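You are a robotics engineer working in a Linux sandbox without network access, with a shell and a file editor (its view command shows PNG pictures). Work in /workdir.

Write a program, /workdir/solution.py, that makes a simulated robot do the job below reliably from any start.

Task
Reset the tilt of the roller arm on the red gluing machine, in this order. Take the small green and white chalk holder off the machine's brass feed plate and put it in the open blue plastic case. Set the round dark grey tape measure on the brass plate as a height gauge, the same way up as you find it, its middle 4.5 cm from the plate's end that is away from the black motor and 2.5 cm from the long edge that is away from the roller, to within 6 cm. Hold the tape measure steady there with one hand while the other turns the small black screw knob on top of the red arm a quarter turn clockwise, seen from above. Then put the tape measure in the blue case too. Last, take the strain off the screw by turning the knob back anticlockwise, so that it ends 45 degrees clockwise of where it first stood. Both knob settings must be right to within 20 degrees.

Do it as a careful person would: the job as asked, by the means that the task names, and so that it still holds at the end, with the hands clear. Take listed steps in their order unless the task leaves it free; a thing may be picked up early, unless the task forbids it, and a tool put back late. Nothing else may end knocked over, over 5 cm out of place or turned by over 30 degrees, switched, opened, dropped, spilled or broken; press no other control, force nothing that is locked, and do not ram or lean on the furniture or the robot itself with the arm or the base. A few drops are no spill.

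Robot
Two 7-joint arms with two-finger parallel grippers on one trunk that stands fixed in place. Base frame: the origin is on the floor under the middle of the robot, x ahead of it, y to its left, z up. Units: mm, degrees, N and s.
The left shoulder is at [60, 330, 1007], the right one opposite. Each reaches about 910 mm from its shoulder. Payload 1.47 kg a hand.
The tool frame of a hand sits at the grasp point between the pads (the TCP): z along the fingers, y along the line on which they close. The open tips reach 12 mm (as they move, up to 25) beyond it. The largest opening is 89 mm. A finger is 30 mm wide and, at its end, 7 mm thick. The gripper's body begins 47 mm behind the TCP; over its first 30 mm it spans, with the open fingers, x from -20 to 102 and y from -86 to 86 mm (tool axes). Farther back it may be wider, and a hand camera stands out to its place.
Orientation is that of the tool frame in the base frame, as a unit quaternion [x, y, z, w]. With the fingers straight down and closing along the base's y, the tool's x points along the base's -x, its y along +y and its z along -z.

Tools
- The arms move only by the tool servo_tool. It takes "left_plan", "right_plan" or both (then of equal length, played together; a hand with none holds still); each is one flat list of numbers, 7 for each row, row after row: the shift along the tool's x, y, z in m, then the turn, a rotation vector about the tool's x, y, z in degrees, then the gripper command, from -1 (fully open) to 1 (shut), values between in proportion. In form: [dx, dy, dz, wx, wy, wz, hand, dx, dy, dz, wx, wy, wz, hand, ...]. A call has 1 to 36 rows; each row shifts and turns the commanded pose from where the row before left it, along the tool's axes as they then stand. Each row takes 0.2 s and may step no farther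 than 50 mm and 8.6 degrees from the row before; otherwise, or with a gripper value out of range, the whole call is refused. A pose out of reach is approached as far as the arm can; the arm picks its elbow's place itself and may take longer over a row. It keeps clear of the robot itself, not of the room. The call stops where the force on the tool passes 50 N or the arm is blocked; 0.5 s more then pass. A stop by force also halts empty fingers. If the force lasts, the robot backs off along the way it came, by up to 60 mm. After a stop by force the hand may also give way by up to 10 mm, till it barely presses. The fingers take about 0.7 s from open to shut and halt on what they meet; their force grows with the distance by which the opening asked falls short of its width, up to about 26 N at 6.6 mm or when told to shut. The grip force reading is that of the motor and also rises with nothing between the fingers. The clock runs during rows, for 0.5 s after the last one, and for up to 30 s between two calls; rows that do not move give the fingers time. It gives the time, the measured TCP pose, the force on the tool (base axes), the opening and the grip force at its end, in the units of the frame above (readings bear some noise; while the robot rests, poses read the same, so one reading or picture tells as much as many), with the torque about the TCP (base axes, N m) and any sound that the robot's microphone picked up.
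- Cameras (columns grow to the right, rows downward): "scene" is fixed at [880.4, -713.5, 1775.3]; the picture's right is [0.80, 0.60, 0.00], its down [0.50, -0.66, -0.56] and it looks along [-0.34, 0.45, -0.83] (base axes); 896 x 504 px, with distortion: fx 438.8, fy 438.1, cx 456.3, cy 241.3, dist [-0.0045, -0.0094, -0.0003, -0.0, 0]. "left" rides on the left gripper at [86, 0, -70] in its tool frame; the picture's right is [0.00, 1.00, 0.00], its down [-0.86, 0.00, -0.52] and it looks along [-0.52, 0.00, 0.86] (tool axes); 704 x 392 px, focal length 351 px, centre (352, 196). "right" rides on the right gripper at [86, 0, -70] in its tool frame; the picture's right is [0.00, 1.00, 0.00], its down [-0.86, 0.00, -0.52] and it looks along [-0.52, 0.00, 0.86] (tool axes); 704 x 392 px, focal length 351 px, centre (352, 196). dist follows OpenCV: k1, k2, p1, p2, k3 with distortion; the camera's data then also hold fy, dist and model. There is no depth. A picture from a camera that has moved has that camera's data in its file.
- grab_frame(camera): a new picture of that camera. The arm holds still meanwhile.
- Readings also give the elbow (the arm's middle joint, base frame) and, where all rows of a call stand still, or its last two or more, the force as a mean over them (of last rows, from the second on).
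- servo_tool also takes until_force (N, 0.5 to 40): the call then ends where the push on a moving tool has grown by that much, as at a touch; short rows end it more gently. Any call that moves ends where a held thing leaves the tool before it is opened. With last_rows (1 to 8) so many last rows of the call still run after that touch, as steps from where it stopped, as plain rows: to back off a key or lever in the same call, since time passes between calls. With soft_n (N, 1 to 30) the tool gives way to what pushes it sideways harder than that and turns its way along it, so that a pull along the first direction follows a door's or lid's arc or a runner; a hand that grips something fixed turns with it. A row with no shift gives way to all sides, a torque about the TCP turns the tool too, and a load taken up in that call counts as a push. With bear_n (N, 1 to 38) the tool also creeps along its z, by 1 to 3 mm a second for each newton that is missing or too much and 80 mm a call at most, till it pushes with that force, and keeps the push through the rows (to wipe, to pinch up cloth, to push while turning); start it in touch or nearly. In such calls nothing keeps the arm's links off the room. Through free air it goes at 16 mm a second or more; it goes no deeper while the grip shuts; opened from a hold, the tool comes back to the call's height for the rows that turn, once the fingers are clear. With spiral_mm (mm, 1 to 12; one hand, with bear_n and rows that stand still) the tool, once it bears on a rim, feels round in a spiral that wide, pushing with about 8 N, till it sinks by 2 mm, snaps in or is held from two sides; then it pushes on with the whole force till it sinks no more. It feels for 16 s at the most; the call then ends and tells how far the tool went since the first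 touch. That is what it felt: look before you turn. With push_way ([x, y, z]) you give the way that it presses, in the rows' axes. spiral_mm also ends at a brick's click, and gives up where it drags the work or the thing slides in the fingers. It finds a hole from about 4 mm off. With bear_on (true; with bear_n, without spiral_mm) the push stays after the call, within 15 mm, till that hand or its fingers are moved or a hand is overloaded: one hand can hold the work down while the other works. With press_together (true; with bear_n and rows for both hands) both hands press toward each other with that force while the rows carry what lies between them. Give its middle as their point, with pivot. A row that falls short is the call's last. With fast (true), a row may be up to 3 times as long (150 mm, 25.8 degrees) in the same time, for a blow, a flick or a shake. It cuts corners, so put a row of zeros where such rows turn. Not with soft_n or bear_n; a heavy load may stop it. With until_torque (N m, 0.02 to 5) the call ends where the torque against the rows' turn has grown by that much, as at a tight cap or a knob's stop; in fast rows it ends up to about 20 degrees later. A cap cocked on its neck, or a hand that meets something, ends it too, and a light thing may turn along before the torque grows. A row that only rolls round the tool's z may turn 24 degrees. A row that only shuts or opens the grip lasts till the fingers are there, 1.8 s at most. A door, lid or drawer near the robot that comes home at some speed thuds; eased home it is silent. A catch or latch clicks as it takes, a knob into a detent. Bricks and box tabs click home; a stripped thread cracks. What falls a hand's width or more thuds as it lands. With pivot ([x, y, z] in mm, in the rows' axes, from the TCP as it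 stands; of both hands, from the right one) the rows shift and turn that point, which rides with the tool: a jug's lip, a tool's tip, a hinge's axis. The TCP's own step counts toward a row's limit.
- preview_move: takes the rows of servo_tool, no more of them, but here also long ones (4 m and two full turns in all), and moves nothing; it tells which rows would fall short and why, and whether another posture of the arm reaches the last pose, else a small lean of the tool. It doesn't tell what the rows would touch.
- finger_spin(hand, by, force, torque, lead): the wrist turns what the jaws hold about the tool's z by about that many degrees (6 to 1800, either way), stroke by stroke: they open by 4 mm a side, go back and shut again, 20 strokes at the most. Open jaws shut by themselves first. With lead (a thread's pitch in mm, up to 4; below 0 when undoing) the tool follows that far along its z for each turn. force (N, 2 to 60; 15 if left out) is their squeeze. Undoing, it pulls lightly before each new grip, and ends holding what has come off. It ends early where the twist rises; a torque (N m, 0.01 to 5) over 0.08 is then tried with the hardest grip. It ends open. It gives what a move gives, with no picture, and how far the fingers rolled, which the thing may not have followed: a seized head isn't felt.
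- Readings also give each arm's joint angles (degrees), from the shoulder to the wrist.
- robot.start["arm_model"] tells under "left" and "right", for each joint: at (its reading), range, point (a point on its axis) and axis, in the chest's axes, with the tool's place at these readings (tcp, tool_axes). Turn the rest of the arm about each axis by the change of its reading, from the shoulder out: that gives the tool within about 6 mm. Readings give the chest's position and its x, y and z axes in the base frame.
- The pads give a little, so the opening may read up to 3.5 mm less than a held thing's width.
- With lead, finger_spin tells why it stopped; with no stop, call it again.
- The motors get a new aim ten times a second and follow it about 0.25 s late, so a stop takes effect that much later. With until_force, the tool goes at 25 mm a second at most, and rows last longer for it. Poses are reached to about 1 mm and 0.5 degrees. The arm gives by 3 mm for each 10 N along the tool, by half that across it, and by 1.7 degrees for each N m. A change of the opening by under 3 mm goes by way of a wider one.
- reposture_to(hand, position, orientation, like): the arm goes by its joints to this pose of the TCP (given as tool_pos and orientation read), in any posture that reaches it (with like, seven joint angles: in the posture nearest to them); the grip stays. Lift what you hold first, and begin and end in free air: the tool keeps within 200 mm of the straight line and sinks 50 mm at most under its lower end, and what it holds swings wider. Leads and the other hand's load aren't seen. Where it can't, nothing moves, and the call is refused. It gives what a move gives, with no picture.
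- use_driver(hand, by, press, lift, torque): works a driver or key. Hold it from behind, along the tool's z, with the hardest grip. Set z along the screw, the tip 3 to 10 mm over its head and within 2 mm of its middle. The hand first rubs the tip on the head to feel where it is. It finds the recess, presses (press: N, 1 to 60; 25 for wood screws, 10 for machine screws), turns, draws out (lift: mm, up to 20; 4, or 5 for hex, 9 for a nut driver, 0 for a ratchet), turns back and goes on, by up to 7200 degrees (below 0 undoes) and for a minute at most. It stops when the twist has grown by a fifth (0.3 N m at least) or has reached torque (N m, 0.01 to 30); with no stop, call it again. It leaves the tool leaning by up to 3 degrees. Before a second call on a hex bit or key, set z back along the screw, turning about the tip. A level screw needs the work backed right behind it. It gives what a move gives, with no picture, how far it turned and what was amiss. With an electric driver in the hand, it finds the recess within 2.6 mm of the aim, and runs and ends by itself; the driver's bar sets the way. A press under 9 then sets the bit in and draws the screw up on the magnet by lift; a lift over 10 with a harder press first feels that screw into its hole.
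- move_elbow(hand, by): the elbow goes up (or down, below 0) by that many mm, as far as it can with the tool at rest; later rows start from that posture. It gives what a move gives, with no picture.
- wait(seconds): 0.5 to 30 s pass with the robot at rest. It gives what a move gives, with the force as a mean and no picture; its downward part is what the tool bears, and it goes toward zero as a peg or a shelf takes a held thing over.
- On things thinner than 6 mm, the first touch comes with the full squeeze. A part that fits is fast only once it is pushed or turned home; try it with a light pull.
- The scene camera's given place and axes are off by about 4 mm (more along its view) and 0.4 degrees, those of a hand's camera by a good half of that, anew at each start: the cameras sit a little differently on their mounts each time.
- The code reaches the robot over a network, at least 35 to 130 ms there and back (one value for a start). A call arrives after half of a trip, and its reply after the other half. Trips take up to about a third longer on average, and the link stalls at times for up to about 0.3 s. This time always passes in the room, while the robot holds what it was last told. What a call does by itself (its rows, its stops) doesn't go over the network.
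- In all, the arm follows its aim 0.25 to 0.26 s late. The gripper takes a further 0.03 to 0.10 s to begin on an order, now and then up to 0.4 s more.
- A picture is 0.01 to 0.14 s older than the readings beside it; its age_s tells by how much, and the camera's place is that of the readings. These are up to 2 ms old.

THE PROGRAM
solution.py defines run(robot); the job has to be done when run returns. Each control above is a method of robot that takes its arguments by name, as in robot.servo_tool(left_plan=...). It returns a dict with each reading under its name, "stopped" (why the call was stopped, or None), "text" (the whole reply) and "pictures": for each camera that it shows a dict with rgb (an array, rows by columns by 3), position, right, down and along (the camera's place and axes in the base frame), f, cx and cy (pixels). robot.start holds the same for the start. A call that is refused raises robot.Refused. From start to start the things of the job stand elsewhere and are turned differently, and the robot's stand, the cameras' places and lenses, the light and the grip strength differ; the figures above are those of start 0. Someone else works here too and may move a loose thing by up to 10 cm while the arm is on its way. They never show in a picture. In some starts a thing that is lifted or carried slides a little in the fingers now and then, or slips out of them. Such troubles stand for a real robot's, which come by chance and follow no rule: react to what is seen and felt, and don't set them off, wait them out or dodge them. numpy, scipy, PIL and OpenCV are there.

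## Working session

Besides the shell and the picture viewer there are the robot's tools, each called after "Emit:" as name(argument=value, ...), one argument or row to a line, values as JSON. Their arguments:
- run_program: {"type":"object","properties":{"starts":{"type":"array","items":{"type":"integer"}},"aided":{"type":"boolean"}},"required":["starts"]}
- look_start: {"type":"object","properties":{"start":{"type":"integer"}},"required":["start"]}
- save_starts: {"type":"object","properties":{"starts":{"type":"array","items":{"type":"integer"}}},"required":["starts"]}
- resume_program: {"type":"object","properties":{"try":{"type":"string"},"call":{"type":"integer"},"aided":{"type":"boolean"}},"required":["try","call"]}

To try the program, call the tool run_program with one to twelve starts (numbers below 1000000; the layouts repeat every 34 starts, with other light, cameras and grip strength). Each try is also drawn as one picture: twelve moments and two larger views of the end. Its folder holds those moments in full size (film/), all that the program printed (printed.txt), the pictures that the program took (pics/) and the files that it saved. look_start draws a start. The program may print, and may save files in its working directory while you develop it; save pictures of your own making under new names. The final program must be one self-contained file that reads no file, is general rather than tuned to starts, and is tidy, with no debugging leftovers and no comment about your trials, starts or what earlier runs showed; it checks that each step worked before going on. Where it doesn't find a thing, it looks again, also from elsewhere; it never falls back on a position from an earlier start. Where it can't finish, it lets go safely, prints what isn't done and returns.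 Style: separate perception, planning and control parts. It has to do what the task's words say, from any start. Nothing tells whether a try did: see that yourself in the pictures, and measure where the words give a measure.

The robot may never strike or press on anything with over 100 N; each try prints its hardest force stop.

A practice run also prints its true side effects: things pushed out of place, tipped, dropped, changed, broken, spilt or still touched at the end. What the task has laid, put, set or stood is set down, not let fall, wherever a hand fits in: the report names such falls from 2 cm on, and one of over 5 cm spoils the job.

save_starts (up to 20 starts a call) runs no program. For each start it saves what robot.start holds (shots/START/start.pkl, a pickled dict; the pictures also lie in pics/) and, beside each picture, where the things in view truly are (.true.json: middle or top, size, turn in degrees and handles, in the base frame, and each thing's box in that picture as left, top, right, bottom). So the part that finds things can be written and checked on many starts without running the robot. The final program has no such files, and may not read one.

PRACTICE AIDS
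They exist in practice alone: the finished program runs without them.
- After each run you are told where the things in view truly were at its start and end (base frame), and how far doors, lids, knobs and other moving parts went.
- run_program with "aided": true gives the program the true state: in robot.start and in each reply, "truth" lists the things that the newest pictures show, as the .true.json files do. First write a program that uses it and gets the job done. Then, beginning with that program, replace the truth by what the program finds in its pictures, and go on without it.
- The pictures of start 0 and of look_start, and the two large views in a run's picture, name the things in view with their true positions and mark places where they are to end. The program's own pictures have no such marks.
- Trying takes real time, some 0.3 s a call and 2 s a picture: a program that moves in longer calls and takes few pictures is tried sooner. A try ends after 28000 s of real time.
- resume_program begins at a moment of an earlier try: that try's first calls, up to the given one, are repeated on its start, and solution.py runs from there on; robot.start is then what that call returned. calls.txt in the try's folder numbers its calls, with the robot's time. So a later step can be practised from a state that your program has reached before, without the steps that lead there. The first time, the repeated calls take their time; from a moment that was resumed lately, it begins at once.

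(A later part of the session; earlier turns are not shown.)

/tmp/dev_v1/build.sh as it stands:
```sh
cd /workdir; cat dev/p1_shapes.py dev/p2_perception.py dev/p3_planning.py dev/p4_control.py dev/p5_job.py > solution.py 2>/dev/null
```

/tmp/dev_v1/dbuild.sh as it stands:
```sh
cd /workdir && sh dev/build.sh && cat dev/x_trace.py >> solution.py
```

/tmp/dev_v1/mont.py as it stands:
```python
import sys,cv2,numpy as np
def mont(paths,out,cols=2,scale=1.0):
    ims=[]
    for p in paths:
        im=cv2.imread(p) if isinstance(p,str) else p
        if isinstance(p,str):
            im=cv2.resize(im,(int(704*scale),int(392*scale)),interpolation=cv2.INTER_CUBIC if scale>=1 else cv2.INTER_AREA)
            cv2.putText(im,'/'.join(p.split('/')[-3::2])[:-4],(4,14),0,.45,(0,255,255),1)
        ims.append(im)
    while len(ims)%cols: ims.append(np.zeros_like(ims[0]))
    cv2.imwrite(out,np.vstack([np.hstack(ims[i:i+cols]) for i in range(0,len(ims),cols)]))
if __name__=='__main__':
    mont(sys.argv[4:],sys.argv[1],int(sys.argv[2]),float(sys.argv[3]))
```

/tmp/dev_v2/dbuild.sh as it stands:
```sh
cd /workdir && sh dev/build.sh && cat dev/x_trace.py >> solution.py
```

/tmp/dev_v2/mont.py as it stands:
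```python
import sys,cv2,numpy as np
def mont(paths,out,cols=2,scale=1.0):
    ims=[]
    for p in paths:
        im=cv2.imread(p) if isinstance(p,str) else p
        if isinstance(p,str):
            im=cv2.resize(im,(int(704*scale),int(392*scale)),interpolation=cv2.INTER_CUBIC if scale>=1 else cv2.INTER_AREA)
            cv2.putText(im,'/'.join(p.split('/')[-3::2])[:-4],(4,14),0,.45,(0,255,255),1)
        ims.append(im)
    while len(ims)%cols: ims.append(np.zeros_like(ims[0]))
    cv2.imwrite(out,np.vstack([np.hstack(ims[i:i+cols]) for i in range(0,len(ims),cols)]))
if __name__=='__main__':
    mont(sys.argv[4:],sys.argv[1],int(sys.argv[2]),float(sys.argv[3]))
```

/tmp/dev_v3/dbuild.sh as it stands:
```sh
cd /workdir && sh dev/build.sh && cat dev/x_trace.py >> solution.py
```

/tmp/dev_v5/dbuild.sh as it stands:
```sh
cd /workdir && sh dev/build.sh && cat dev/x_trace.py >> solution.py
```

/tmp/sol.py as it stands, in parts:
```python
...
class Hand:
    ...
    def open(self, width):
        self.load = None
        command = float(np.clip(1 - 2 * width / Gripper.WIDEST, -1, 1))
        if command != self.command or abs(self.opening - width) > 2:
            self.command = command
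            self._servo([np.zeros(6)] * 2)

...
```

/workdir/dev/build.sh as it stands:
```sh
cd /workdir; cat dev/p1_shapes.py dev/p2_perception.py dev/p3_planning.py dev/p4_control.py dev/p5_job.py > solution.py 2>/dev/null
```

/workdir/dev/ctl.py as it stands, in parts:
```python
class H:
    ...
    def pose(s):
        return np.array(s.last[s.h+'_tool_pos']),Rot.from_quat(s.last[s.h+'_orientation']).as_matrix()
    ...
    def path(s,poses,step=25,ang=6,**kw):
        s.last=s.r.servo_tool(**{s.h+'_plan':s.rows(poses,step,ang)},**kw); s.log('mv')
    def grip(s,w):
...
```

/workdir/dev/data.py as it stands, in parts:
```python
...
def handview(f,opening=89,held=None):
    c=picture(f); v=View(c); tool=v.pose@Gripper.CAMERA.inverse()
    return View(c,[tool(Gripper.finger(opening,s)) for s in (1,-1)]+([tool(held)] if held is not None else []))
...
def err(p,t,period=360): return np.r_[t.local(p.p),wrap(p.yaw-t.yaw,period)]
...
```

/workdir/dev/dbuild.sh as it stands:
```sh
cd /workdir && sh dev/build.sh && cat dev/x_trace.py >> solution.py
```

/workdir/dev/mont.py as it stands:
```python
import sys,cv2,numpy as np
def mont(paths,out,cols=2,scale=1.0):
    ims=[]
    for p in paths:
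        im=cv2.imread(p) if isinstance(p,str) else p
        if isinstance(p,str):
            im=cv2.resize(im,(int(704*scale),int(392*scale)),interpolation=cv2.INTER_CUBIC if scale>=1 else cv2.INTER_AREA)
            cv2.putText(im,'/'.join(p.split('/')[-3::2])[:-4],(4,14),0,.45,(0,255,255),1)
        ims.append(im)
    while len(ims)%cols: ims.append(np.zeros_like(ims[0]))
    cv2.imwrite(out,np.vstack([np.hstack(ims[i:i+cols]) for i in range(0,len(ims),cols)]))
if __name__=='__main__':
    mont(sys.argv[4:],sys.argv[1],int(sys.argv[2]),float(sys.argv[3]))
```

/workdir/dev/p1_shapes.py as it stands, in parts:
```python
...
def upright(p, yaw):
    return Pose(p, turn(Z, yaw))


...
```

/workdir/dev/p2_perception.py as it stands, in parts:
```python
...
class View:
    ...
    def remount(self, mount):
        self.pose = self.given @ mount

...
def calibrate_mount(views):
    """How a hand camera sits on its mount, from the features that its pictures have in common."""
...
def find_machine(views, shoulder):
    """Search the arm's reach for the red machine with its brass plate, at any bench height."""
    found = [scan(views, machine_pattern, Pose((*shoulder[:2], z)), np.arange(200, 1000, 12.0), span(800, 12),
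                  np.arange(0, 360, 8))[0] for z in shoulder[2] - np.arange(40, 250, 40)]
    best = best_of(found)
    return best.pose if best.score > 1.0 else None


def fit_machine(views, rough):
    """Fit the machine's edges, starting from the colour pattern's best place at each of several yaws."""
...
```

Emit:
run_program(
  starts=[100,101,102,103,104,105,106,107,108,109,110,111],
  aided=false,
)

```text
start 100: the program ran to its end; ended at 357 s after 212 calls; force stops 0; side effects: none; picture: runs/031_start100/film.png
truly, at the start (base frame, mm): chalk holder middle [717.0, -429.0, 887.0], turned -134.0 degrees; blue case top [442.0, -165.0, 724.0], turned -39.0 degrees; tape measure middle [386.0, -25.0, 753.0], turned -118.0 degrees; brass feed plate top [743.0, -452.0, 881.0], turned -135.0 degrees; roller gap knob middle [847.0, -590.0, 963.0], turned to -0.0 degrees (shut -180.0, open 540.0)
truly, at the end (base frame, mm): chalk holder middle [436.0, -140.0, 729.0], turned -168.0 degrees; blue case top [442.0, -165.0, 724.0], turned -39.0 degrees; tape measure middle [441.0, -178.0, 757.0], turned -169.0 degrees; brass feed plate top [743.0, -452.0, 881.0], turned -135.0 degrees; roller gap knob middle [847.0, -589.0, 963.0], turned to 45.1 degrees (shut -180.0, open 540.0)
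truly, parts that move: roller gap knob turns from -180 (shut) to 540 (open) degrees: -0 at the start, -0 to 90.1 on the way, 45.1 at the end; pressure roller turns from 0 (shut) to 360 (open) degrees: 0 at the start, 0 to 0 on the way, -0 at the end; gap screw slides from -3 (shut) to 7 (open) mm: -0 at the start, -0 to 1 on the way, 0.5 at the end; glue roller turns from 0 (shut) to 360 (open) degrees: 0 at the start, 0 to 0 on the way, 0 at the end; glue valve turns from 65 (shut) to 0 (open) degrees: 65 at the start, 65 to 65 on the way, 65 at the end; pressure arm turns from 0 (shut) to 14 (open) degrees: -0 at the start, -0 to 0.5 on the way, 0.3 at the end
Trouble: the chalk holder does not show where it was seen
The job is done.

start 101: the program ran to its end; ended at 384 s after 234 calls; force stops 0; side effects: none; picture: runs/031_start101/film.png
truly, at the start (base frame, mm): chalk holder middle [827.0, -459.0, 887.0], turned -148.0 degrees; blue case top [521.0, 59.0, 724.0], turned -102.0 degrees; tape measure middle [330.0, -80.0, 753.0], turned 5.0 degrees; brass feed plate top [779.0, -416.0, 881.0], turned -135.0 degrees; roller gap knob middle [883.0, -554.0, 963.0], turned to -0.0 degrees (shut -180.0, open 540.0)
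truly, at the end (base frame, mm): chalk holder middle [545.0, 46.0, 729.0], turned -135.0 degrees; blue case top [521.0, 59.0, 724.0], turned -102.0 degrees; tape measure middle [503.0, 60.0, 757.0], turned 48.0 degrees; brass feed plate top [779.0, -416.0, 881.0], turned -135.0 degrees; roller gap knob middle [883.0, -554.0, 963.0], turned to 44.3 degrees (shut -180.0, open 540.0)
truly, parts that move: roller gap knob turns from -180 (shut) to 540 (open) degrees: -0 at the start, -0 to 89.3 on the way, 44.3 at the end; pressure roller turns from 0 (shut) to 360 (open) degrees: 0 at the start, 0 to 0 on the way, -0 at the end; gap screw slides from -3 (shut) to 7 (open) mm: -0 at the start, -0 to 1 on the way, 0.5 at the end; glue roller turns from 0 (shut) to 360 (open) degrees: 0 at the start, 0 to 0 on the way, 0 at the end; glue valve turns from 65 (shut) to 0 (open) degrees: 65 at the start, 65 to 65 on the way, 65 at the end; pressure arm turns from 0 (shut) to 14 (open) degrees: -0 at the start, -0 to 0.5 on the way, 0.2 at the end
Trouble: the chalk holder does not show where it was seen
The job is done.

start 102: the program ran to its end; ended at 506 s after 289 calls; force stops 0; side effects: none; picture: runs/031_start102/film.png
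truly, at the start (base frame, mm): chalk holder middle [798.0, -420.0, 887.0], turned -22.0 degrees; blue case top [685.0, 55.0, 724.0], turned 44.0 degrees; tape measure middle [412.0, -163.0, 753.0], turned 173.0 degrees; brass feed plate top [779.0, -416.0, 881.0], turned -135.0 degrees; roller gap knob middle [883.0, -554.0, 963.0], turned to -0.0 degrees (shut -180.0, open 540.0)
truly, at the end (base frame, mm): chalk holder middle [803.0, -415.0, 887.0], turned -29.0 degrees; blue case top [685.0, 55.0, 724.0], turned 44.0 degrees; tape measure middle [412.0, -163.0, 753.0], turned 173.0 degrees; brass feed plate top [779.0, -416.0, 881.0], turned -135.0 degrees; roller gap knob middle [883.0, -554.0, 963.0], turned to -0.0 degrees (shut -180.0, open 540.0)
truly, parts that move: roller gap knob turns from -180 (shut) to 540 (open) degrees: -0 at the start, -0 to -0 on the way, -0 at the end; pressure roller turns from 0 (shut) to 360 (open) degrees: 0 at the start, 0 to 0 on the way, 0 at the end; gap screw slides from -3 (shut) to 7 (open) mm: -0 at the start, -0 to -0 on the way, -0 at the end; glue roller turns from 0 (shut) to 360 (open) degrees: 0 at the start, 0 to 0 on the way, 0 at the end; glue valve turns from 65 (shut) to 0 (open) degrees: 65 at the start, 65 to 65 on the way, 65 at the end; pressure arm turns from 0 (shut) to 14 (open) degrees: -0 at the start, -0 to -0 on the way, -0 at the end
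Trouble: the fingers did not get hold of the chalk holder
Trouble: there is no room for the fingers at the chalk holder
Trouble: there is no room for the fingers at the chalk holder
Trouble: there is no room for the fingers at the chalk holder
Trouble: there is no room for the fingers at the chalk holder
Trouble: there is no room for the fingers at the chalk holder
Trouble: there is no room for the fingers at the chalk holder
Trouble: there is no room for the fingers at the chalk holder
Trouble: there is no room for the fingers at the chalk holder
Trouble: there is no room for the fingers at the chalk holder
Trouble: there is no room for the fingers at the chalk holder
Trouble: there is no room for the fingers at the chalk holder
Not done: put the chalk holder in the case; set the tape measure on the plate; hold the tape measure and turn the knob a quarter turn clockwise; let go of the tape measure; put the tape measure in the case; turn the knob back to 45 degrees; see that both things still lie in the case; leave the case where it stood

start 103: the program ran to its end; ended at 353 s after 213 calls; force stops 0; side effects: none; picture: runs/031_start103/film.png
truly, at the start (base frame, mm): chalk holder middle [811.0, -449.0, 887.0], turned 25.0 degrees; blue case top [672.0, 125.0, 724.0], turned -46.0 degrees; tape measure middle [406.0, -123.0, 753.0], turned -150.0 degrees; brass feed plate top [779.0, -416.0, 881.0], turned -135.0 degrees; roller gap knob middle [883.0, -554.0, 963.0], turned to -0.0 degrees (shut -180.0, open 540.0)
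truly, at the end (base frame, mm): chalk holder middle [675.0, 104.0, 729.0], turned 14.0 degrees; blue case top [672.0, 125.0, 724.0], turned -46.0 degrees; tape measure middle [665.0, 155.0, 757.0], turned -136.0 degrees; brass feed plate top [779.0, -416.0, 881.0], turned -135.0 degrees; roller gap knob middle [883.0, -554.0, 963.0], turned to 44.3 degrees (shut -180.0, open 540.0)
truly, parts that move: roller gap knob turns from -180 (shut) to 540 (open) degrees: -0 at the start, -0 to 89.2 on the way, 44.3 at the end; pressure roller turns from 0 (shut) to 360 (open) degrees: 0 at the start, 0 to 0 on the way, 0 at the end; gap screw slides from -3 (shut) to 7 (open) mm: -0 at the start, -0 to 1 on the way, 0.5 at the end; glue roller turns from 0 (shut) to 360 (open) degrees: 0 at the start, 0 to 0 on the way, 0 at the end; glue valve turns from 65 (shut) to 0 (open) degrees: 65 at the start, 65 to 65 on the way, 65 at the end; pressure arm turns from 0 (shut) to 14 (open) degrees: -0 at the start, -0 to 0.5 on the way, 0.2 at the end
The job is done.

start 104: the program ran to its end; ended at 339 s after 206 calls; force stops 0; side effects: none; picture: runs/031_start104/film.png
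truly, at the start (base frame, mm): chalk holder middle [795.0, -464.0, 887.0], turned -54.0 degrees; blue case top [509.0, 21.0, 724.0], turned -179.0 degrees; tape measure middle [429.0, -231.0, 753.0], turned 48.0 degrees; brass feed plate top [779.0, -416.0, 881.0], turned -135.0 degrees; roller gap knob middle [883.0, -554.0, 963.0], turned to -0.0 degrees (shut -180.0, open 540.0)
truly, at the end (base frame, mm): chalk holder middle [510.0, 51.0, 729.0], turned 31.0 degrees; blue case top [509.0, 21.0, 724.0], turned -179.0 degrees; tape measure middle [511.0, 3.0, 757.0], turned 31.0 degrees; roller gap knob middle [883.0, -554.0, 963.0], turned to 44.5 degrees (shut -180.0, open 540.0); size 43 right insole middle [517.0, -680.0, 888.0]
truly, parts that move: roller gap knob turns from -180 (shut) to 540 (open) degrees: -0 at the start, -0 to 87.5 on the way, 44.5 at the end; pressure roller turns from 0 (shut) to 360 (open) degrees: 0 at the start, 0 to 0 on the way, -0 at the end; gap screw slides from -3 (shut) to 7 (open) mm: -0 at the start, -0 to 1 on the way, 0.5 at the end; glue roller turns from 0 (shut) to 360 (open) degrees: 0 at the start, 0 to 0 on the way, 0 at the end; glue valve turns from 65 (shut) to 0 (open) degrees: 65 at the start, 65 to 65 on the way, 65 at the end; pressure arm turns from 0 (shut) to 14 (open) degrees: -0 at the start, -0 to 0.5 on the way, 0.3 at the end
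The job is done.

start 105: the program ran to its end; ended at 349 s after 212 calls; force stops 0; side effects: none; picture: runs/031_start105/film.png
truly, at the start (base frame, mm): chalk holder middle [793.0, -432.0, 887.0], turned -45.0 degrees; blue case top [470.0, -87.0, 724.0], turned 45.0 degrees; tape measure middle [367.0, -30.0, 753.0], turned -152.0 degrees; brass feed plate top [779.0, -416.0, 881.0], turned -135.0 degrees; roller gap knob middle [883.0, -554.0, 963.0], turned to -0.0 degrees (shut -180.0, open 540.0)
truly, at the end (base frame, mm): chalk holder middle [480.0, -105.0, 729.0], turned 26.0 degrees; blue case top [470.0, -87.0, 724.0], turned 45.0 degrees; tape measure middle [453.0, -73.0, 757.0], turned -155.0 degrees; brass feed plate top [779.0, -416.0, 881.0], turned -135.0 degrees; roller gap knob middle [883.0, -554.0, 963.0], turned to 45.9 degrees (shut -180.0, open 540.0)
truly, parts that move: roller gap knob turns from -180 (shut) to 540 (open) degrees: -0 at the start, -0 to 89.5 on the way, 45.9 at the end; pressure roller turns from 0 (shut) to 360 (open) degrees: 0 at the start, 0 to 0 on the way, 0 at the end; gap screw slides from -3 (shut) to 7 (open) mm: -0 at the start, -0 to 1 on the way, 0.5 at the end; glue roller turns from 0 (shut) to 360 (open) degrees: 0 at the start, 0 to 0 on the way, 0 at the end; glue valve turns from 65 (shut) to 0 (open) degrees: 65 at the start, 65 to 65 on the way, 65 at the end; pressure arm turns from 0 (shut) to 14 (open) degrees: -0 at the start, -0 to 0.5 on the way, 0.3 at the end
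The job is done.

start 106: the program ran to its end; ended at 342 s after 209 calls; force stops 0; side effects: none; picture: runs/031_start106/film.png
truly, at the start (base frame, mm): chalk holder middle [804.0, -434.0, 887.0], turned -102.0 degrees; blue case top [551.0, 35.0, 724.0], turned -86.0 degrees; tape measure middle [506.0, -118.0, 753.0], turned -25.0 degrees; brass feed plate top [779.0, -416.0, 881.0], turned -135.0 degrees; roller gap knob middle [883.0, -554.0, 963.0], turned to -0.0 degrees (shut -180.0, open 540.0)
truly, at the end (base frame, mm): chalk holder middle [578.0, 28.0, 729.0], turned -116.0 degrees; blue case top [551.0, 35.0, 724.0], turned -86.0 degrees; tape measure middle [533.0, 32.0, 757.0], turned 64.0 degrees; brass feed plate top [779.0, -416.0, 881.0], turned -135.0 degrees; roller gap knob middle [883.0, -554.0, 963.0], turned to 43.9 degrees (shut -180.0, open 540.0)
truly, parts that move: roller gap knob turns from -180 (shut) to 540 (open) degrees: -0 at the start, -0 to 88.9 on the way, 43.9 at the end; pressure roller turns from 0 (shut) to 360 (open) degrees: 0 at the start, 0 to 0 on the way, 0 at the end; gap screw slides from -3 (shut) to 7 (open) mm: -0 at the start, -0 to 1 on the way, 0.5 at the end; glue roller turns from 0 (shut) to 360 (open) degrees: 0 at the start, 0 to 0 on the way, 0 at the end; glue valve turns from 65 (shut) to 0 (open) degrees: 65 at the start, 65 to 65 on the way, 65 at the end; pressure arm turns from 0 (shut) to 14 (open) degrees: -0 at the start, -0 to 0.5 on the way, 0.2 at the end
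The job is done.

start 107: the program ran to its end; ended at 378 s after 236 calls; force stops 0; side effects: none; picture: runs/031_start107/film.png
truly, at the start (base frame, mm): chalk holder middle [697.0, -406.0, 887.0], turned 161.0 degrees; blue case top [465.0, -49.0, 724.0], turned 103.0 degrees; tape measure middle [390.0, -245.0, 753.0], turned -162.0 degrees; brass feed plate top [743.0, -452.0, 881.0], turned -135.0 degrees; roller gap knob middle [847.0, -590.0, 963.0], turned to -0.0 degrees (shut -180.0, open 540.0)
truly, at the end (base frame, mm): chalk holder middle [489.0, -53.0, 730.0], turned -106.0 degrees; blue case top [465.0, -49.0, 724.0], turned 103.0 degrees; tape measure middle [446.0, -55.0, 757.0], turned -107.0 degrees; brass feed plate top [743.0, -452.0, 881.0], turned -135.0 degrees; roller gap knob middle [847.0, -589.0, 963.0], turned to 45.4 degrees (shut -180.0, open 540.0)
truly, parts that move: roller gap knob turns from -180 (shut) to 540 (open) degrees: -0 at the start, -0 to 90.6 on the way, 45.4 at the end; pressure roller turns from 0 (shut) to 360 (open) degrees: 0 at the start, 0 to 0 on the way, -0 at the end; gap screw slides from -3 (shut) to 7 (open) mm: -0 at the start, -0 to 1 on the way, 0.5 at the end; glue roller turns from 0 (shut) to 360 (open) degrees: 0 at the start, 0 to 0 on the way, 0 at the end; glue valve turns from 65 (shut) to 0 (open) degrees: 65 at the start, 65 to 65 on the way, 65 at the end; pressure arm turns from 0 (shut) to 14 (open) degrees: -0 at the start, -0 to 0.5 on the way, 0.3 at the end
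Trouble: the chalk holder slipped out of the fingers
The job is done.

start 108: the program ran to its end; ended at 432 s after 261 calls; force stops 0; side effects: none; picture: runs/031_start108/film.png
truly, at the start (base frame, mm): chalk holder middle [790.0, -373.0, 884.0], turned -45.0 degrees; blue case top [449.0, -32.0, 724.0], turned -174.0 degrees; tape measure middle [420.0, -214.0, 753.0], turned 74.0 degrees; brass feed plate top [743.0, -452.0, 881.0], turned -135.0 degrees; roller gap knob middle [847.0, -590.0, 963.0], turned to -0.0 degrees (shut -180.0, open 540.0)
truly, at the end (base frame, mm): chalk holder middle [414.0, -35.0, 729.0], turned -85.0 degrees; blue case top [449.0, -32.0, 724.0], turned -174.0 degrees; tape measure middle [463.0, -19.0, 757.0], turned 77.0 degrees; brass feed plate top [743.0, -452.0, 881.0], turned -135.0 degrees; roller gap knob middle [847.0, -589.0, 963.0], turned to 47.7 degrees (shut -180.0, open 540.0)
truly, parts that move: roller gap knob turns from -180 (shut) to 540 (open) degrees: -0 at the start, -0 to 91.4 on the way, 47.7 at the end; pressure roller turns from 0 (shut) to 360 (open) degrees: 0 at the start, 0 to 0 on the way, 0 at the end; gap screw slides from -3 (shut) to 7 (open) mm: -0 at the start, -0 to 1 on the way, 0.5 at the end; glue roller turns from 0 (shut) to 360 (open) degrees: 0 at the start, 0 to 0 on the way, 0 at the end; glue valve turns from 65 (shut) to 0 (open) degrees: 65 at the start, 65 to 65 on the way, 65 at the end; pressure arm turns from 0 (shut) to 14 (open) degrees: -0 at the start, -0 to 0.5 on the way, 0.3 at the end
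Trouble: the tape measure did not come to rest where it should
The job is done.

start 109: the program ran to its end; ended at 347 s after 212 calls; force stops 0; side effects: none; picture: runs/031_start109/film.png
truly, at the start (base frame, mm): chalk holder middle [784.0, -411.0, 887.0], turned -56.0 degrees; blue case top [483.0, -27.0, 724.0], turned 29.0 degrees; tape measure middle [568.0, -121.0, 753.0], turned -57.0 degrees; brass feed plate top [779.0, -416.0, 881.0], turned -135.0 degrees; roller gap knob middle [883.0, -554.0, 963.0], turned to -0.0 degrees (shut -180.0, open 540.0)
truly, at the end (base frame, mm): chalk holder middle [508.0, -13.0, 729.0], turned -62.0 degrees; blue case top [483.0, -27.0, 724.0], turned 29.0 degrees; tape measure middle [472.0, -48.0, 757.0], turned 109.0 degrees; brass feed plate top [779.0, -416.0, 881.0], turned -135.0 degrees; roller gap knob middle [883.0, -554.0, 963.0], turned to 45.1 degrees (shut -180.0, open 540.0)
truly, parts that move: roller gap knob turns from -180 (shut) to 540 (open) degrees: -0 at the start, -0 to 88.8 on the way, 45.1 at the end; pressure roller turns from 0 (shut) to 360 (open) degrees: 0 at the start, 0 to 0 on the way, -0 at the end; gap screw slides from -3 (shut) to 7 (open) mm: -0 at the start, -0 to 1 on the way, 0.5 at the end; glue roller turns from 0 (shut) to 360 (open) degrees: 0 at the start, 0 to 0 on the way, 0 at the end; glue valve turns from 65 (shut) to 0 (open) degrees: 65 at the start, 65 to 65 on the way, 65 at the end; pressure arm turns from 0 (shut) to 14 (open) degrees: -0 at the start, -0 to 0.5 on the way, 0.3 at the end
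Trouble: the chalk holder does not show where it was seen
The job is done.

start 110: the program ran to its end; ended at 366 s after 210 calls; force stops 0; side effects: none; picture: runs/031_start110/film.png
truly, at the start (base frame, mm): chalk holder middle [746.0, -391.0, 887.0], turned 46.0 degrees; blue case top [754.0, 95.0, 724.0], turned 35.0 degrees; tape measure middle [513.0, -38.0, 753.0], turned -145.0 degrees; brass feed plate top [779.0, -416.0, 881.0], turned -135.0 degrees; roller gap knob middle [882.0, -554.0, 963.0], turned to -0.0 degrees (shut -180.0, open 540.0)
truly, at the end (base frame, mm): chalk holder middle [763.0, 74.0, 729.0], turned 25.0 degrees; blue case top [754.0, 95.0, 724.0], turned 35.0 degrees; tape measure middle [735.0, 117.0, 757.0], turned -155.0 degrees; brass feed plate top [779.0, -416.0, 881.0], turned -135.0 degrees; roller gap knob middle [883.0, -554.0, 963.0], turned to 43.2 degrees (shut -180.0, open 540.0)
truly, parts that move: roller gap knob turns from -180 (shut) to 540 (open) degrees: -0 at the start, -0.2 to 88.9 on the way, 43.2 at the end; pressure roller turns from 0 (shut) to 360 (open) degrees: 0 at the start, 0 to 0 on the way, -0 at the end; gap screw slides from -3 (shut) to 7 (open) mm: -0 at the start, -0 to 1 on the way, 0.5 at the end; glue roller turns from 0 (shut) to 360 (open) degrees: 0 at the start, 0 to 0 on the way, 0 at the end; glue valve turns from 65 (shut) to 0 (open) degrees: 65 at the start, 65 to 65 on the way, 65 at the end; pressure arm turns from 0 (shut) to 14 (open) degrees: -0 at the start, -0 to 0.5 on the way, 0.2 at the end; gluer switch turns from -45 (shut) to 45 (open) degrees: -45 at the start, -45 to -45 on the way, -45 at the end
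The job is done.

start 111: the program ran to its end; ended at 381 s after 236 calls; force stops 0; side effects: none; picture: runs/031_start111/film.png
truly, at the start (base frame, mm): chalk holder middle [762.0, -479.0, 887.0], turned 34.0 degrees; blue case top [646.0, 79.0, 724.0], turned 178.0 degrees; tape measure middle [411.0, -112.0, 753.0], turned -122.0 degrees; brass feed plate top [743.0, -452.0, 881.0], turned -135.0 degrees; roller gap knob middle [847.0, -590.0, 963.0], turned to -0.0 degrees (shut -180.0, open 540.0)
truly, at the end (base frame, mm): chalk holder middle [638.0, 107.0, 729.0], turned 38.0 degrees; blue case top [646.0, 79.0, 724.0], turned 178.0 degrees; tape measure middle [650.0, 67.0, 757.0], turned -142.0 degrees; brass feed plate top [743.0, -452.0, 881.0], turned -135.0 degrees; roller gap knob middle [847.0, -589.0, 963.0], turned to 44.7 degrees (shut -180.0, open 540.0)
truly, parts that move: roller gap knob turns from -180 (shut) to 540 (open) degrees: -0 at the start, -0 to 90.7 on the way, 44.7 at the end; pressure roller turns from 0 (shut) to 360 (open) degrees: 0 at the start, 0 to 0 on the way, -0 at the end; gap screw slides from -3 (shut) to 7 (open) mm: -0 at the start, -0 to 1 on the way, 0.5 at the end; glue roller turns from 0 (shut) to 360 (open) degrees: 0 at the start, 0 to 0 on the way, 0 at the end; glue valve turns from 65 (shut) to 0 (open) degrees: 65 at the start, 65 to 65 on the way, 65 at the end; pressure arm turns from 0 (shut) to 14 (open) degrees: -0 at the start, -0 to 0.5 on the way, 0.3 at the end
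Trouble: the tape measure slipped out of the fingers
The job is done.
```

```bash
cd /workdir; cp solution.py /tmp/solution_031.py; sed -n 18,110p runs/031_start102/calls.txt | awk '{printf "%s:%s:%s ", $1,$2,substr($4,1,1) $5 $6}'; echo; ls runs/031_start102/pics/*right.png | sed -n 8,30p | xargs -n1 basename | tr '\n' ' '; sh dev/dbuild.sh
```

```text
18:37.7:s 19:37.8:g 20:40.6:s 21:43.0:s 22:44.2:s 23:46.8:s 24:49.4:s 25:50.9:s 26:53.1:s 27:54.9:s 28:55.0:g 29:57.8:s 30:60.3:s 31:61.3:s 32:63.9:s 33:66.5:s 34:67.9:s 35:70.1:s 36:71.7:s 37:71.8:g 38:74.6:s 39:76.6:s 40:76.7:g 41:78.3:s 42:79.1:s 43:82.5:s 44:84.5:s 45:84.6:g 46:86.0:s 47:87.2:s 48:89.2:s 49:90.6:s 50:92.2:s 51:92.3:g 52:95.2:s 53:97.6:s 54:98.8:s 55:99.6:s 56:102.2:s 57:104.8:s 58:106.3:s 59:108.5:s 60:110.1:s 61:110.2:g 62:113.1:s 63:115.1:s 64:116.3:s 65:117.3:s 66:120.0:s 67:122.8:s 68:124.4:s 69:127.1:s 70:129.5:s 71:129.6:g 72:131.6:s 73:131.7:g 74:134.7:s 75:136.8:s 76:138.2:s 77:140.8:s 78:143.2:s 79:144.6:s 80:146.7:s 81:148.2:s 82:148.3:g 83:151.3:s 84:153.3:s 85:154.5:s 86:155.3:s 87:156.1:s 88:158.7:s 89:161.2:s 90:162.8:s 91:164.8:s 92:166.4:s 93:166.5:g 94:168.6:s 95:168.6:g 96:171.6:s 97:173.7:s 98:174.9:s 99:177.5:s 100:180.1:s 101:181.6:s 102:183.6:s 103:185.2:s 104:185.3:g 105:188.2:s 106:190.2:s 107:191.4:s 108:192.2:s 109:194.8:s 110:197.4:s 
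021_right.png 024_right.png 036_right.png 048_right.png 051_right.png 058_right.png 065_right.png 077_right.png 090_right.png 092_right.png 103_right.png 116_right.png 118_right.png 129_right.png 141_right.png 143_right.png 155_right.png 167_right.png 169_right.png 179_right.png 189_right.png 191_right.png 203_right.png 
```

Emit:
run_program(
  starts=[102],
  aided=true,
)

```text
start 102: the program ran to its end; ended at 413 s after 246 calls; force stops 0; side effects: none; picture: runs/032_start102/film.png
truly, at the start (base frame, mm): chalk holder middle [798.0, -420.0, 887.0], turned -22.0 degrees; blue case top [685.0, 55.0, 724.0], turned 44.0 degrees; tape measure middle [412.0, -163.0, 753.0], turned 173.0 degrees; brass feed plate top [779.0, -416.0, 881.0], turned -135.0 degrees; roller gap knob middle [883.0, -554.0, 963.0], turned to -0.0 degrees (shut -180.0, open 540.0)
truly, at the end (base frame, mm): chalk holder middle [701.0, 34.0, 729.0], turned 34.0 degrees; blue case top [685.0, 55.0, 724.0], turned 44.0 degrees; tape measure middle [673.0, 63.0, 757.0], turned -146.0 degrees; brass feed plate top [779.0, -416.0, 881.0], turned -135.0 degrees; roller gap knob middle [883.0, -554.0, 963.0], turned to 43.9 degrees (shut -180.0, open 540.0)
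truly, parts that move: roller gap knob turns from -180 (shut) to 540 (open) degrees: -0 at the start, -0 to 88.3 on the way, 43.9 at the end; pressure roller turns from 0 (shut) to 360 (open) degrees: 0 at the start, 0 to 0 on the way, -0 at the end; gap screw slides from -3 (shut) to 7 (open) mm: -0 at the start, -0 to 1 on the way, 0.5 at the end; glue roller turns from 0 (shut) to 360 (open) degrees: 0 at the start, 0 to 0 on the way, 0 at the end; glue valve turns from 65 (shut) to 0 (open) degrees: 65 at the start, 65 to 65 on the way, 65 at the end; pressure arm turns from 0 (shut) to 14 (open) degrees: -0 at the start, -0 to 0.5 on the way, 0.2 at the end
Trouble: the tape measure slipped out of the fingers
The job is done.
```

```bash
cd /workdir; sh dev/build.sh; python dev/s.py 032_start102 17 62 | cut -c1-200; sed -n 19,50p runs/032_start102/trace.txt | cut -c1-215 | sed 's/servo_tool//; s/\[blue.*//'; cd dev; python - <<'E'
from mont import mont
mont([f'/workdir/runs/031_start102/pics/{n:03d}_right.png' for n in (24,36,48,58,65,77)],'/tmp/m.png',2,1.0)
E
```

```text
17 find Case e3/0; find Tape e2/0; find Chalk e1/0
19 find Chalk e1/0
20 shut<drag<fetch_chalk t38.3 [724, -433, 1045] o0.1   
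26 feel<drag<fetch_chalk t51.0 [786, -426, 917] o0.1   STOP stopped in row 7 (right hand): TOUCH
27 slide<drag<fetch_chalk t53.0 [775, -436, 917] o0.1   
31 find Chalk e2/0
34 cf Chalk e2/0 s0.83
40 cf Chalk e2/0 s0.87
41 shut<grip<fetch_chalk t74.1 [770, -420, 911] o12.2   
44 cf Case e2/0 s0.96
48 cf Case e2/0 s0.96
50 feel<set_down<stow t89.7 [685, 23, 758] o12.2   STOP stopped in row 7 (right hand): TOUCH
58 find Chalk e3/0; cf Case e3/0 s0.98
60 find Tape e3/0

19 look<look_from<look_closely<locate<is_stowed grab_frame  [chalk [798.0, -420.0, 887.0] y-22.0 t0] 
20 shut<drag<fetch_chalk<stow  R n=3 d=[0. 0. 0.] g=1.00  | t=38.3 p=[723.7, -432.6, 1045.2] F=[-0.5, 0.2, 0.4] o=0.1
21 follow<travel<drag<fetch_chalk<stow  R n=8 d=[36.  -1.8 78.2] g=1.00  | t=41.3 p=[784.0, -425.9, 983.2] F=[0.2, -1.0, 0.0] o=0.1 J=[-7, 54, 9, 38, -19, 79, -38]
22 follow<move<settle<drag<fetch_chalk  R n=2 d=[ 1.4 -4.7 19.2] g=1.00  | t=42.3 p=[784.3, -425.0, 964.2] F=[-0.1, -0.1, -0.4] o=0.1
23 follow<move<settle<drag<fetch_chalk  R n=1 d=[0.7 0.8 1. ] g=1.00  | t=43.9 p=[786.4, -424.0, 962.4] F=[0.5, -0.1, -0.9] o=0.1
24 follow<move<settle<drag<fetch_chalk  R n=1 d=[-1.6  0.8 -0.9] g=1.00  | t=45.5 p=[785.7, -425.7, 965.4] F=[-0.1, 1.1, -0.3] o=0.1
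25 feel<drag<fetch_chalk<stow  R n=10 d=[ -0.  -10.3  37.6] g=1.00 until_force=3.0 | t=48.9 p=[786.4, -426.1, 923.6] F=[-1.0, 0.2, 0.6] o=0.1
26 feel<drag<fetch_chalk<stow  R n=8 d=[-0.3 -4.7 13.4] g=1.00 until_force=3.0 | t=51.0 p=[786.1, -425.6, 916.6] F=[-0.5, -0.9, 1.0] o=0.1 STOP stopped in row 7 (right hand): the force on the tool changed 
27 slide<drag<fetch_chalk<stow  R n=7 d=[-15.4   1.9   0.5] g=1.00 bear_n=4.0 | t=53.0 p=[775.4, -436.2, 916.6] F=[1.0, 1.4, 3.9] o=0.1
28 follow<move<drag<fetch_chalk<stow  R n=4 d=[  0.5  17.2 -62.7] g=1.00  | t=54.5 p=[775.2, -435.7, 977.7] F=[0.8, 0.3, 0.7] o=0.1
29 follow<travel<look_from<look_closely<locate  R n=8 d=[-26.3  -8.3 -80. ] g=1.00  | t=56.7 p=[724.7, -431.5, 1046.2] F=[-0.7, -0.5, -0.2] o=0.1 J=[-21, 18, 12, 92, 7, 41, -6]
30 open<look_from<look_closely<locate<drag  R n=2 d=[0. 0. 0.] g=-1.00  | t=58.5 p=[724.5, -431.7, 1046.4] F=[-0.6, -0.1, 0.0] o=88.7
31 look<look_from<look_closely<locate<drag grab_frame  [chalk [788.0, -430.0, 887.0] y-22.0 t0] 
32 open<grip<fetch_chalk<stow  R n=2 d=[0. 0. 0.] g=0.42  | t=61.5 p=[724.5, -431.7, 1046.4] F=[0.1, 0.3, 0.0] o=25.8
33 follow<travel<grip<fetch_chalk<stow  R n=4 d=[  1.3 -15.4  79.1] g=0.42  | t=63.7 p=[758.8, -416.8, 976.0] F=[-0.6, 0.5, 0.0] o=25.8 J=[-8, 43, 4, 57, -6, 71, 17]
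34 look<last_look<grip<fetch_chalk<stow grab_frame  [chalk [788.0, -430.0, 887.0] y-22.0 t0] 
35 follow<move<settle<grip<fetch_chalk  R n=1 d=[-0.2 -0.3  1.1] g=0.42  | t=65.4 p=[758.6, -416.8, 973.4] F=[0.1, 0.2, 1.0] o=25.8
36 follow<move<settle<grip<fetch_chalk  R n=1 d=[ 0.4 -0.4 -1.4] g=0.42  | t=66.2 p=[759.6, -415.9, 974.2] F=[0.4, 0.8, -0.2] o=25.8
37 follow<move<settle<grip<fetch_chalk  R n=1 d=[-0.3  0.8 -0.7] g=0.42  | t=67.0 p=[758.7, -417.0, 975.3] F=[-0.6, -0.4, -0.7] o=25.8
38 feel<grip<fetch_chalk<stow  R n=14 d=[-0.3 -0.5 52.4] g=0.42 until_force=4.0 | t=70.4 p=[767.1, -420.5, 924.6] F=[0.3, 0.0, 0.0] o=25.8
39 feel<grip<fetch_chalk<stow  R n=7 d=[-0.2 -0.7 13.9] g=0.42 until_force=4.0 | t=72.4 p=[769.5, -419.6, 910.7] F=[-0.4, 0.0, -0.1] o=25.8
40 look<last_look<grip<fetch_chalk<stow grab_frame  [chalk [788.0, -430.0, 887.0] y-22.0 t0] 
41 shut<grip<fetch_chalk<stow  R n=3 d=[0. 0. 0.] g=1.00  | t=74.1 p=[769.6, -419.7, 910.8] F=[-0.2, -0.2, 0.0] o=12.2
42 follow<lift<stow  R n=9 d=[ 13.5  -0.5 -78.8] g=1.00  | t=76.5 p=[769.2, -420.0, 991.1] F=[0.1, 0.5, 0.2] o=12.2
43 follow<travel<carry<stow  R n=29 d=[-124.  -375.6  176.1] g=1.00  | t=83.2 p=[687.0, 24.7, 796.8] F=[0.9, -0.7, 0.3] o=12.2 J=[18, 56, 19, 66, -19, 50, 4]
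44 look<last_look<stow grab_frame  [chalk [704.0, 35.0, 769.0] y34.0 t5] 
45 follow<move<settle<stow  R n=1 d=[-4.4  0.8  8.4] g=1.00  | t=84.1 p=[686.2, 21.4, 788.5] F=[-0.5, -0.5, 0.6] o=12.2
46 follow<move<settle<stow  R n=1 d=[-0.5 -1.4  0.6] g=1.00  | t=85.1 p=[684.5, 22.4, 786.7] F=[0.1, 0.9, -0.3] o=12.2
47 follow<move<settle<stow  R n=1 d=[ 0.7  0.4 -1. ] g=1.00  | t=85.9 p=[685.7, 23.0, 788.3] F=[1.1, -0.5, -0.8] o=12.2
48 look<last_look<stow grab_frame  [chalk [703.0, 34.0, 761.0] y34.0 t6] 
49 feel<set_down<stow  R n=6 d=[-4.7  0.2 22. ] g=1.00 until_force=3.0 | t=87.8 p=[684.4, 21.6, 765.8] F=[0.4, -0.2, 0.3] o=12.2
50 feel<set_down<stow  R n=15 d=[-3.8 -0.3 27.8] g=1.00 until_force=3.0 | t=89.7 p=[685.4, 22.8, 758.5] F=[0.1, 0.7, -0.6] o=12.2 STOP stopped in row 7 (right hand): the force on the tool changed by as muc
```

View /tmp/m.png

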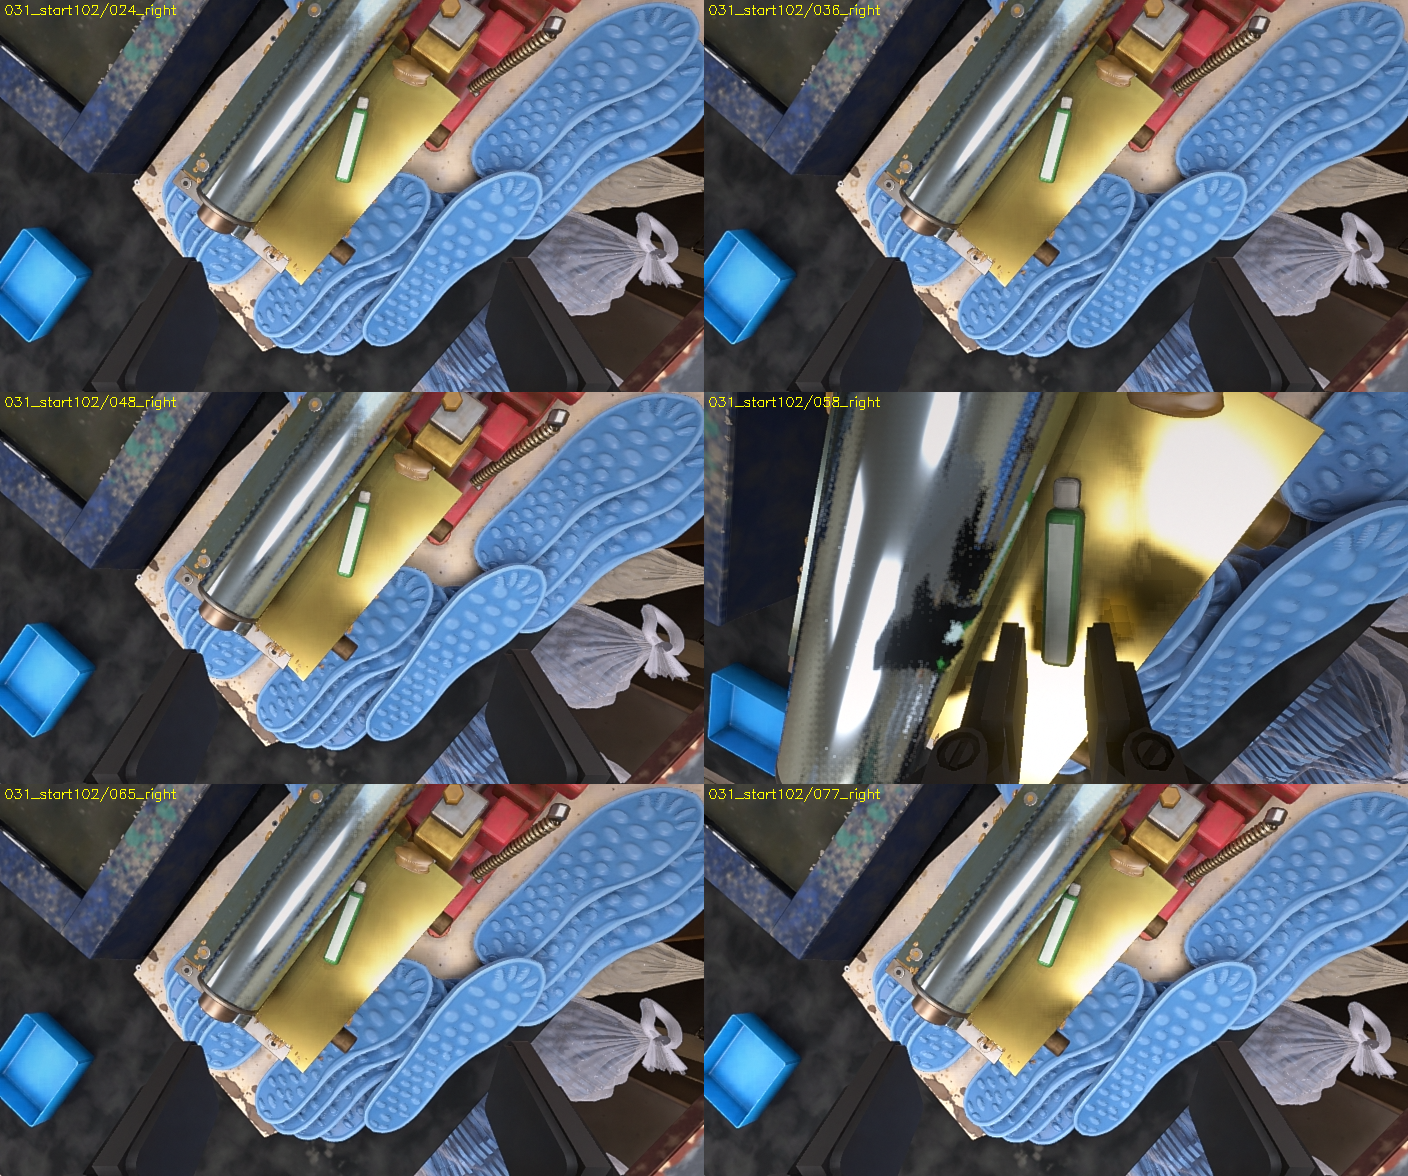

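```bash
cd /workdir/dev; cat > t26.py <<'E'
from data import *
for R in sys.argv[1:]:
    fs=sorted(glob.glob(f'/workdir/runs/{R}/pics/*_right.png'),key=lambda f:int(f.split('/')[-1].split('_')[0]))[1:]
    S=[handview(f) for f in fs[:7]]
    mount=calibrate_mount(S); [v.remount(mount) for v in S]
    sh=np.array([60,-330,1007.]); m=fit_machine(S[-4:],find_machine(S[-4:],sh))
    t=min((upright(p,-45) for p in ((778.6,-416.4,881),(743.3,-451.7,881),(814,-451.7,881))),key=m.pose.distance)
    print(R,'mount',mount.p,Rotation.from_matrix(mount.R).as_rotvec(degrees=True).round(2).tolist(),'err',err(m.pose,t),round(m.score,2),flush=True)
    pickle.dump((mount,m.pose),open(f'/tmp/cal_{R}.pkl','wb'))
E
(python t26.py 031_start102 032_start102 031_start10{0,1,3,4,5} > /tmp/a.txt & python t26.py 031_start1{06,07,08,09,10,11} > /tmp/b.txt; wait); cat /tmp/a.txt /tmp/b.txt
```

```text
031_start102 mount [ 0.3 -0.2 -2.3] [-0.03, -0.16, -0.22] err [-0.2  1.1  4.2 -0.2] 0.69
032_start102 mount [-0.6 -0.1  1.4] [0.01, -0.04, -0.19] err [-0.2  2.   1.  -0.1] 0.7
031_start100 mount [-2.8 -3.6  3. ] [0.14, -0.18, 0.05] err [-0.5  1.5 -0.5 -0. ] 0.69
031_start101 mount [0.6 1.8 0.7] [0.31, -0.15, 0.05] err [-0.2  0.2 -0.7 -0.1] 0.69
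031_start103 mount [ 0.6 -1.4 -0.1] [-0.03, -0.02, 0.22] err [-0.8  1.  -0.9 -0.1] 0.66
031_start104 mount [-0.8  1.7 -2.8] [-0.07, 0.0, -0.15] err [ 0.4  0.5 -0.5 -0.2] 0.66
031_start105 mount [ 3.   0.4 -3.1] [-0.12, 0.0, 0.02] err [-0.1  0.2  0.5 -0.2] 0.66
031_start106 mount [ 0.2 -0.2 -0.4] [0.07, -0.11, 0.1] err [-0.6  1.2  1.  -0.2] 0.66
031_start107 mount [ 1.1 -2.2  3.8] [-0.12, 0.14, 0.16] err [-0.4  0.9 -0.8 -0.1] 0.65
031_start108 mount [ 1.8 -1.2 -1. ] [-0.03, 0.1, -0.1] err [-0.   0.8 -0.1 -0.1] 0.69
031_start109 mount [-1.4 -0.7 -1. ] [0.04, -0.09, 0.06] err [ 0.2  0.6 -0.3 -0.1] 0.69
031_start110 mount [-0.5 -3.6 -5.8] [-0.41, 0.1, -0.3] err [-0.5  1.7  1.5  0. ] 0.65
031_start111 mount [-2.8 -4.1 -9.7] [-0.29, 0.05, 0.22] err [-0.4  1.9  0.1  0. ] 0.67
```

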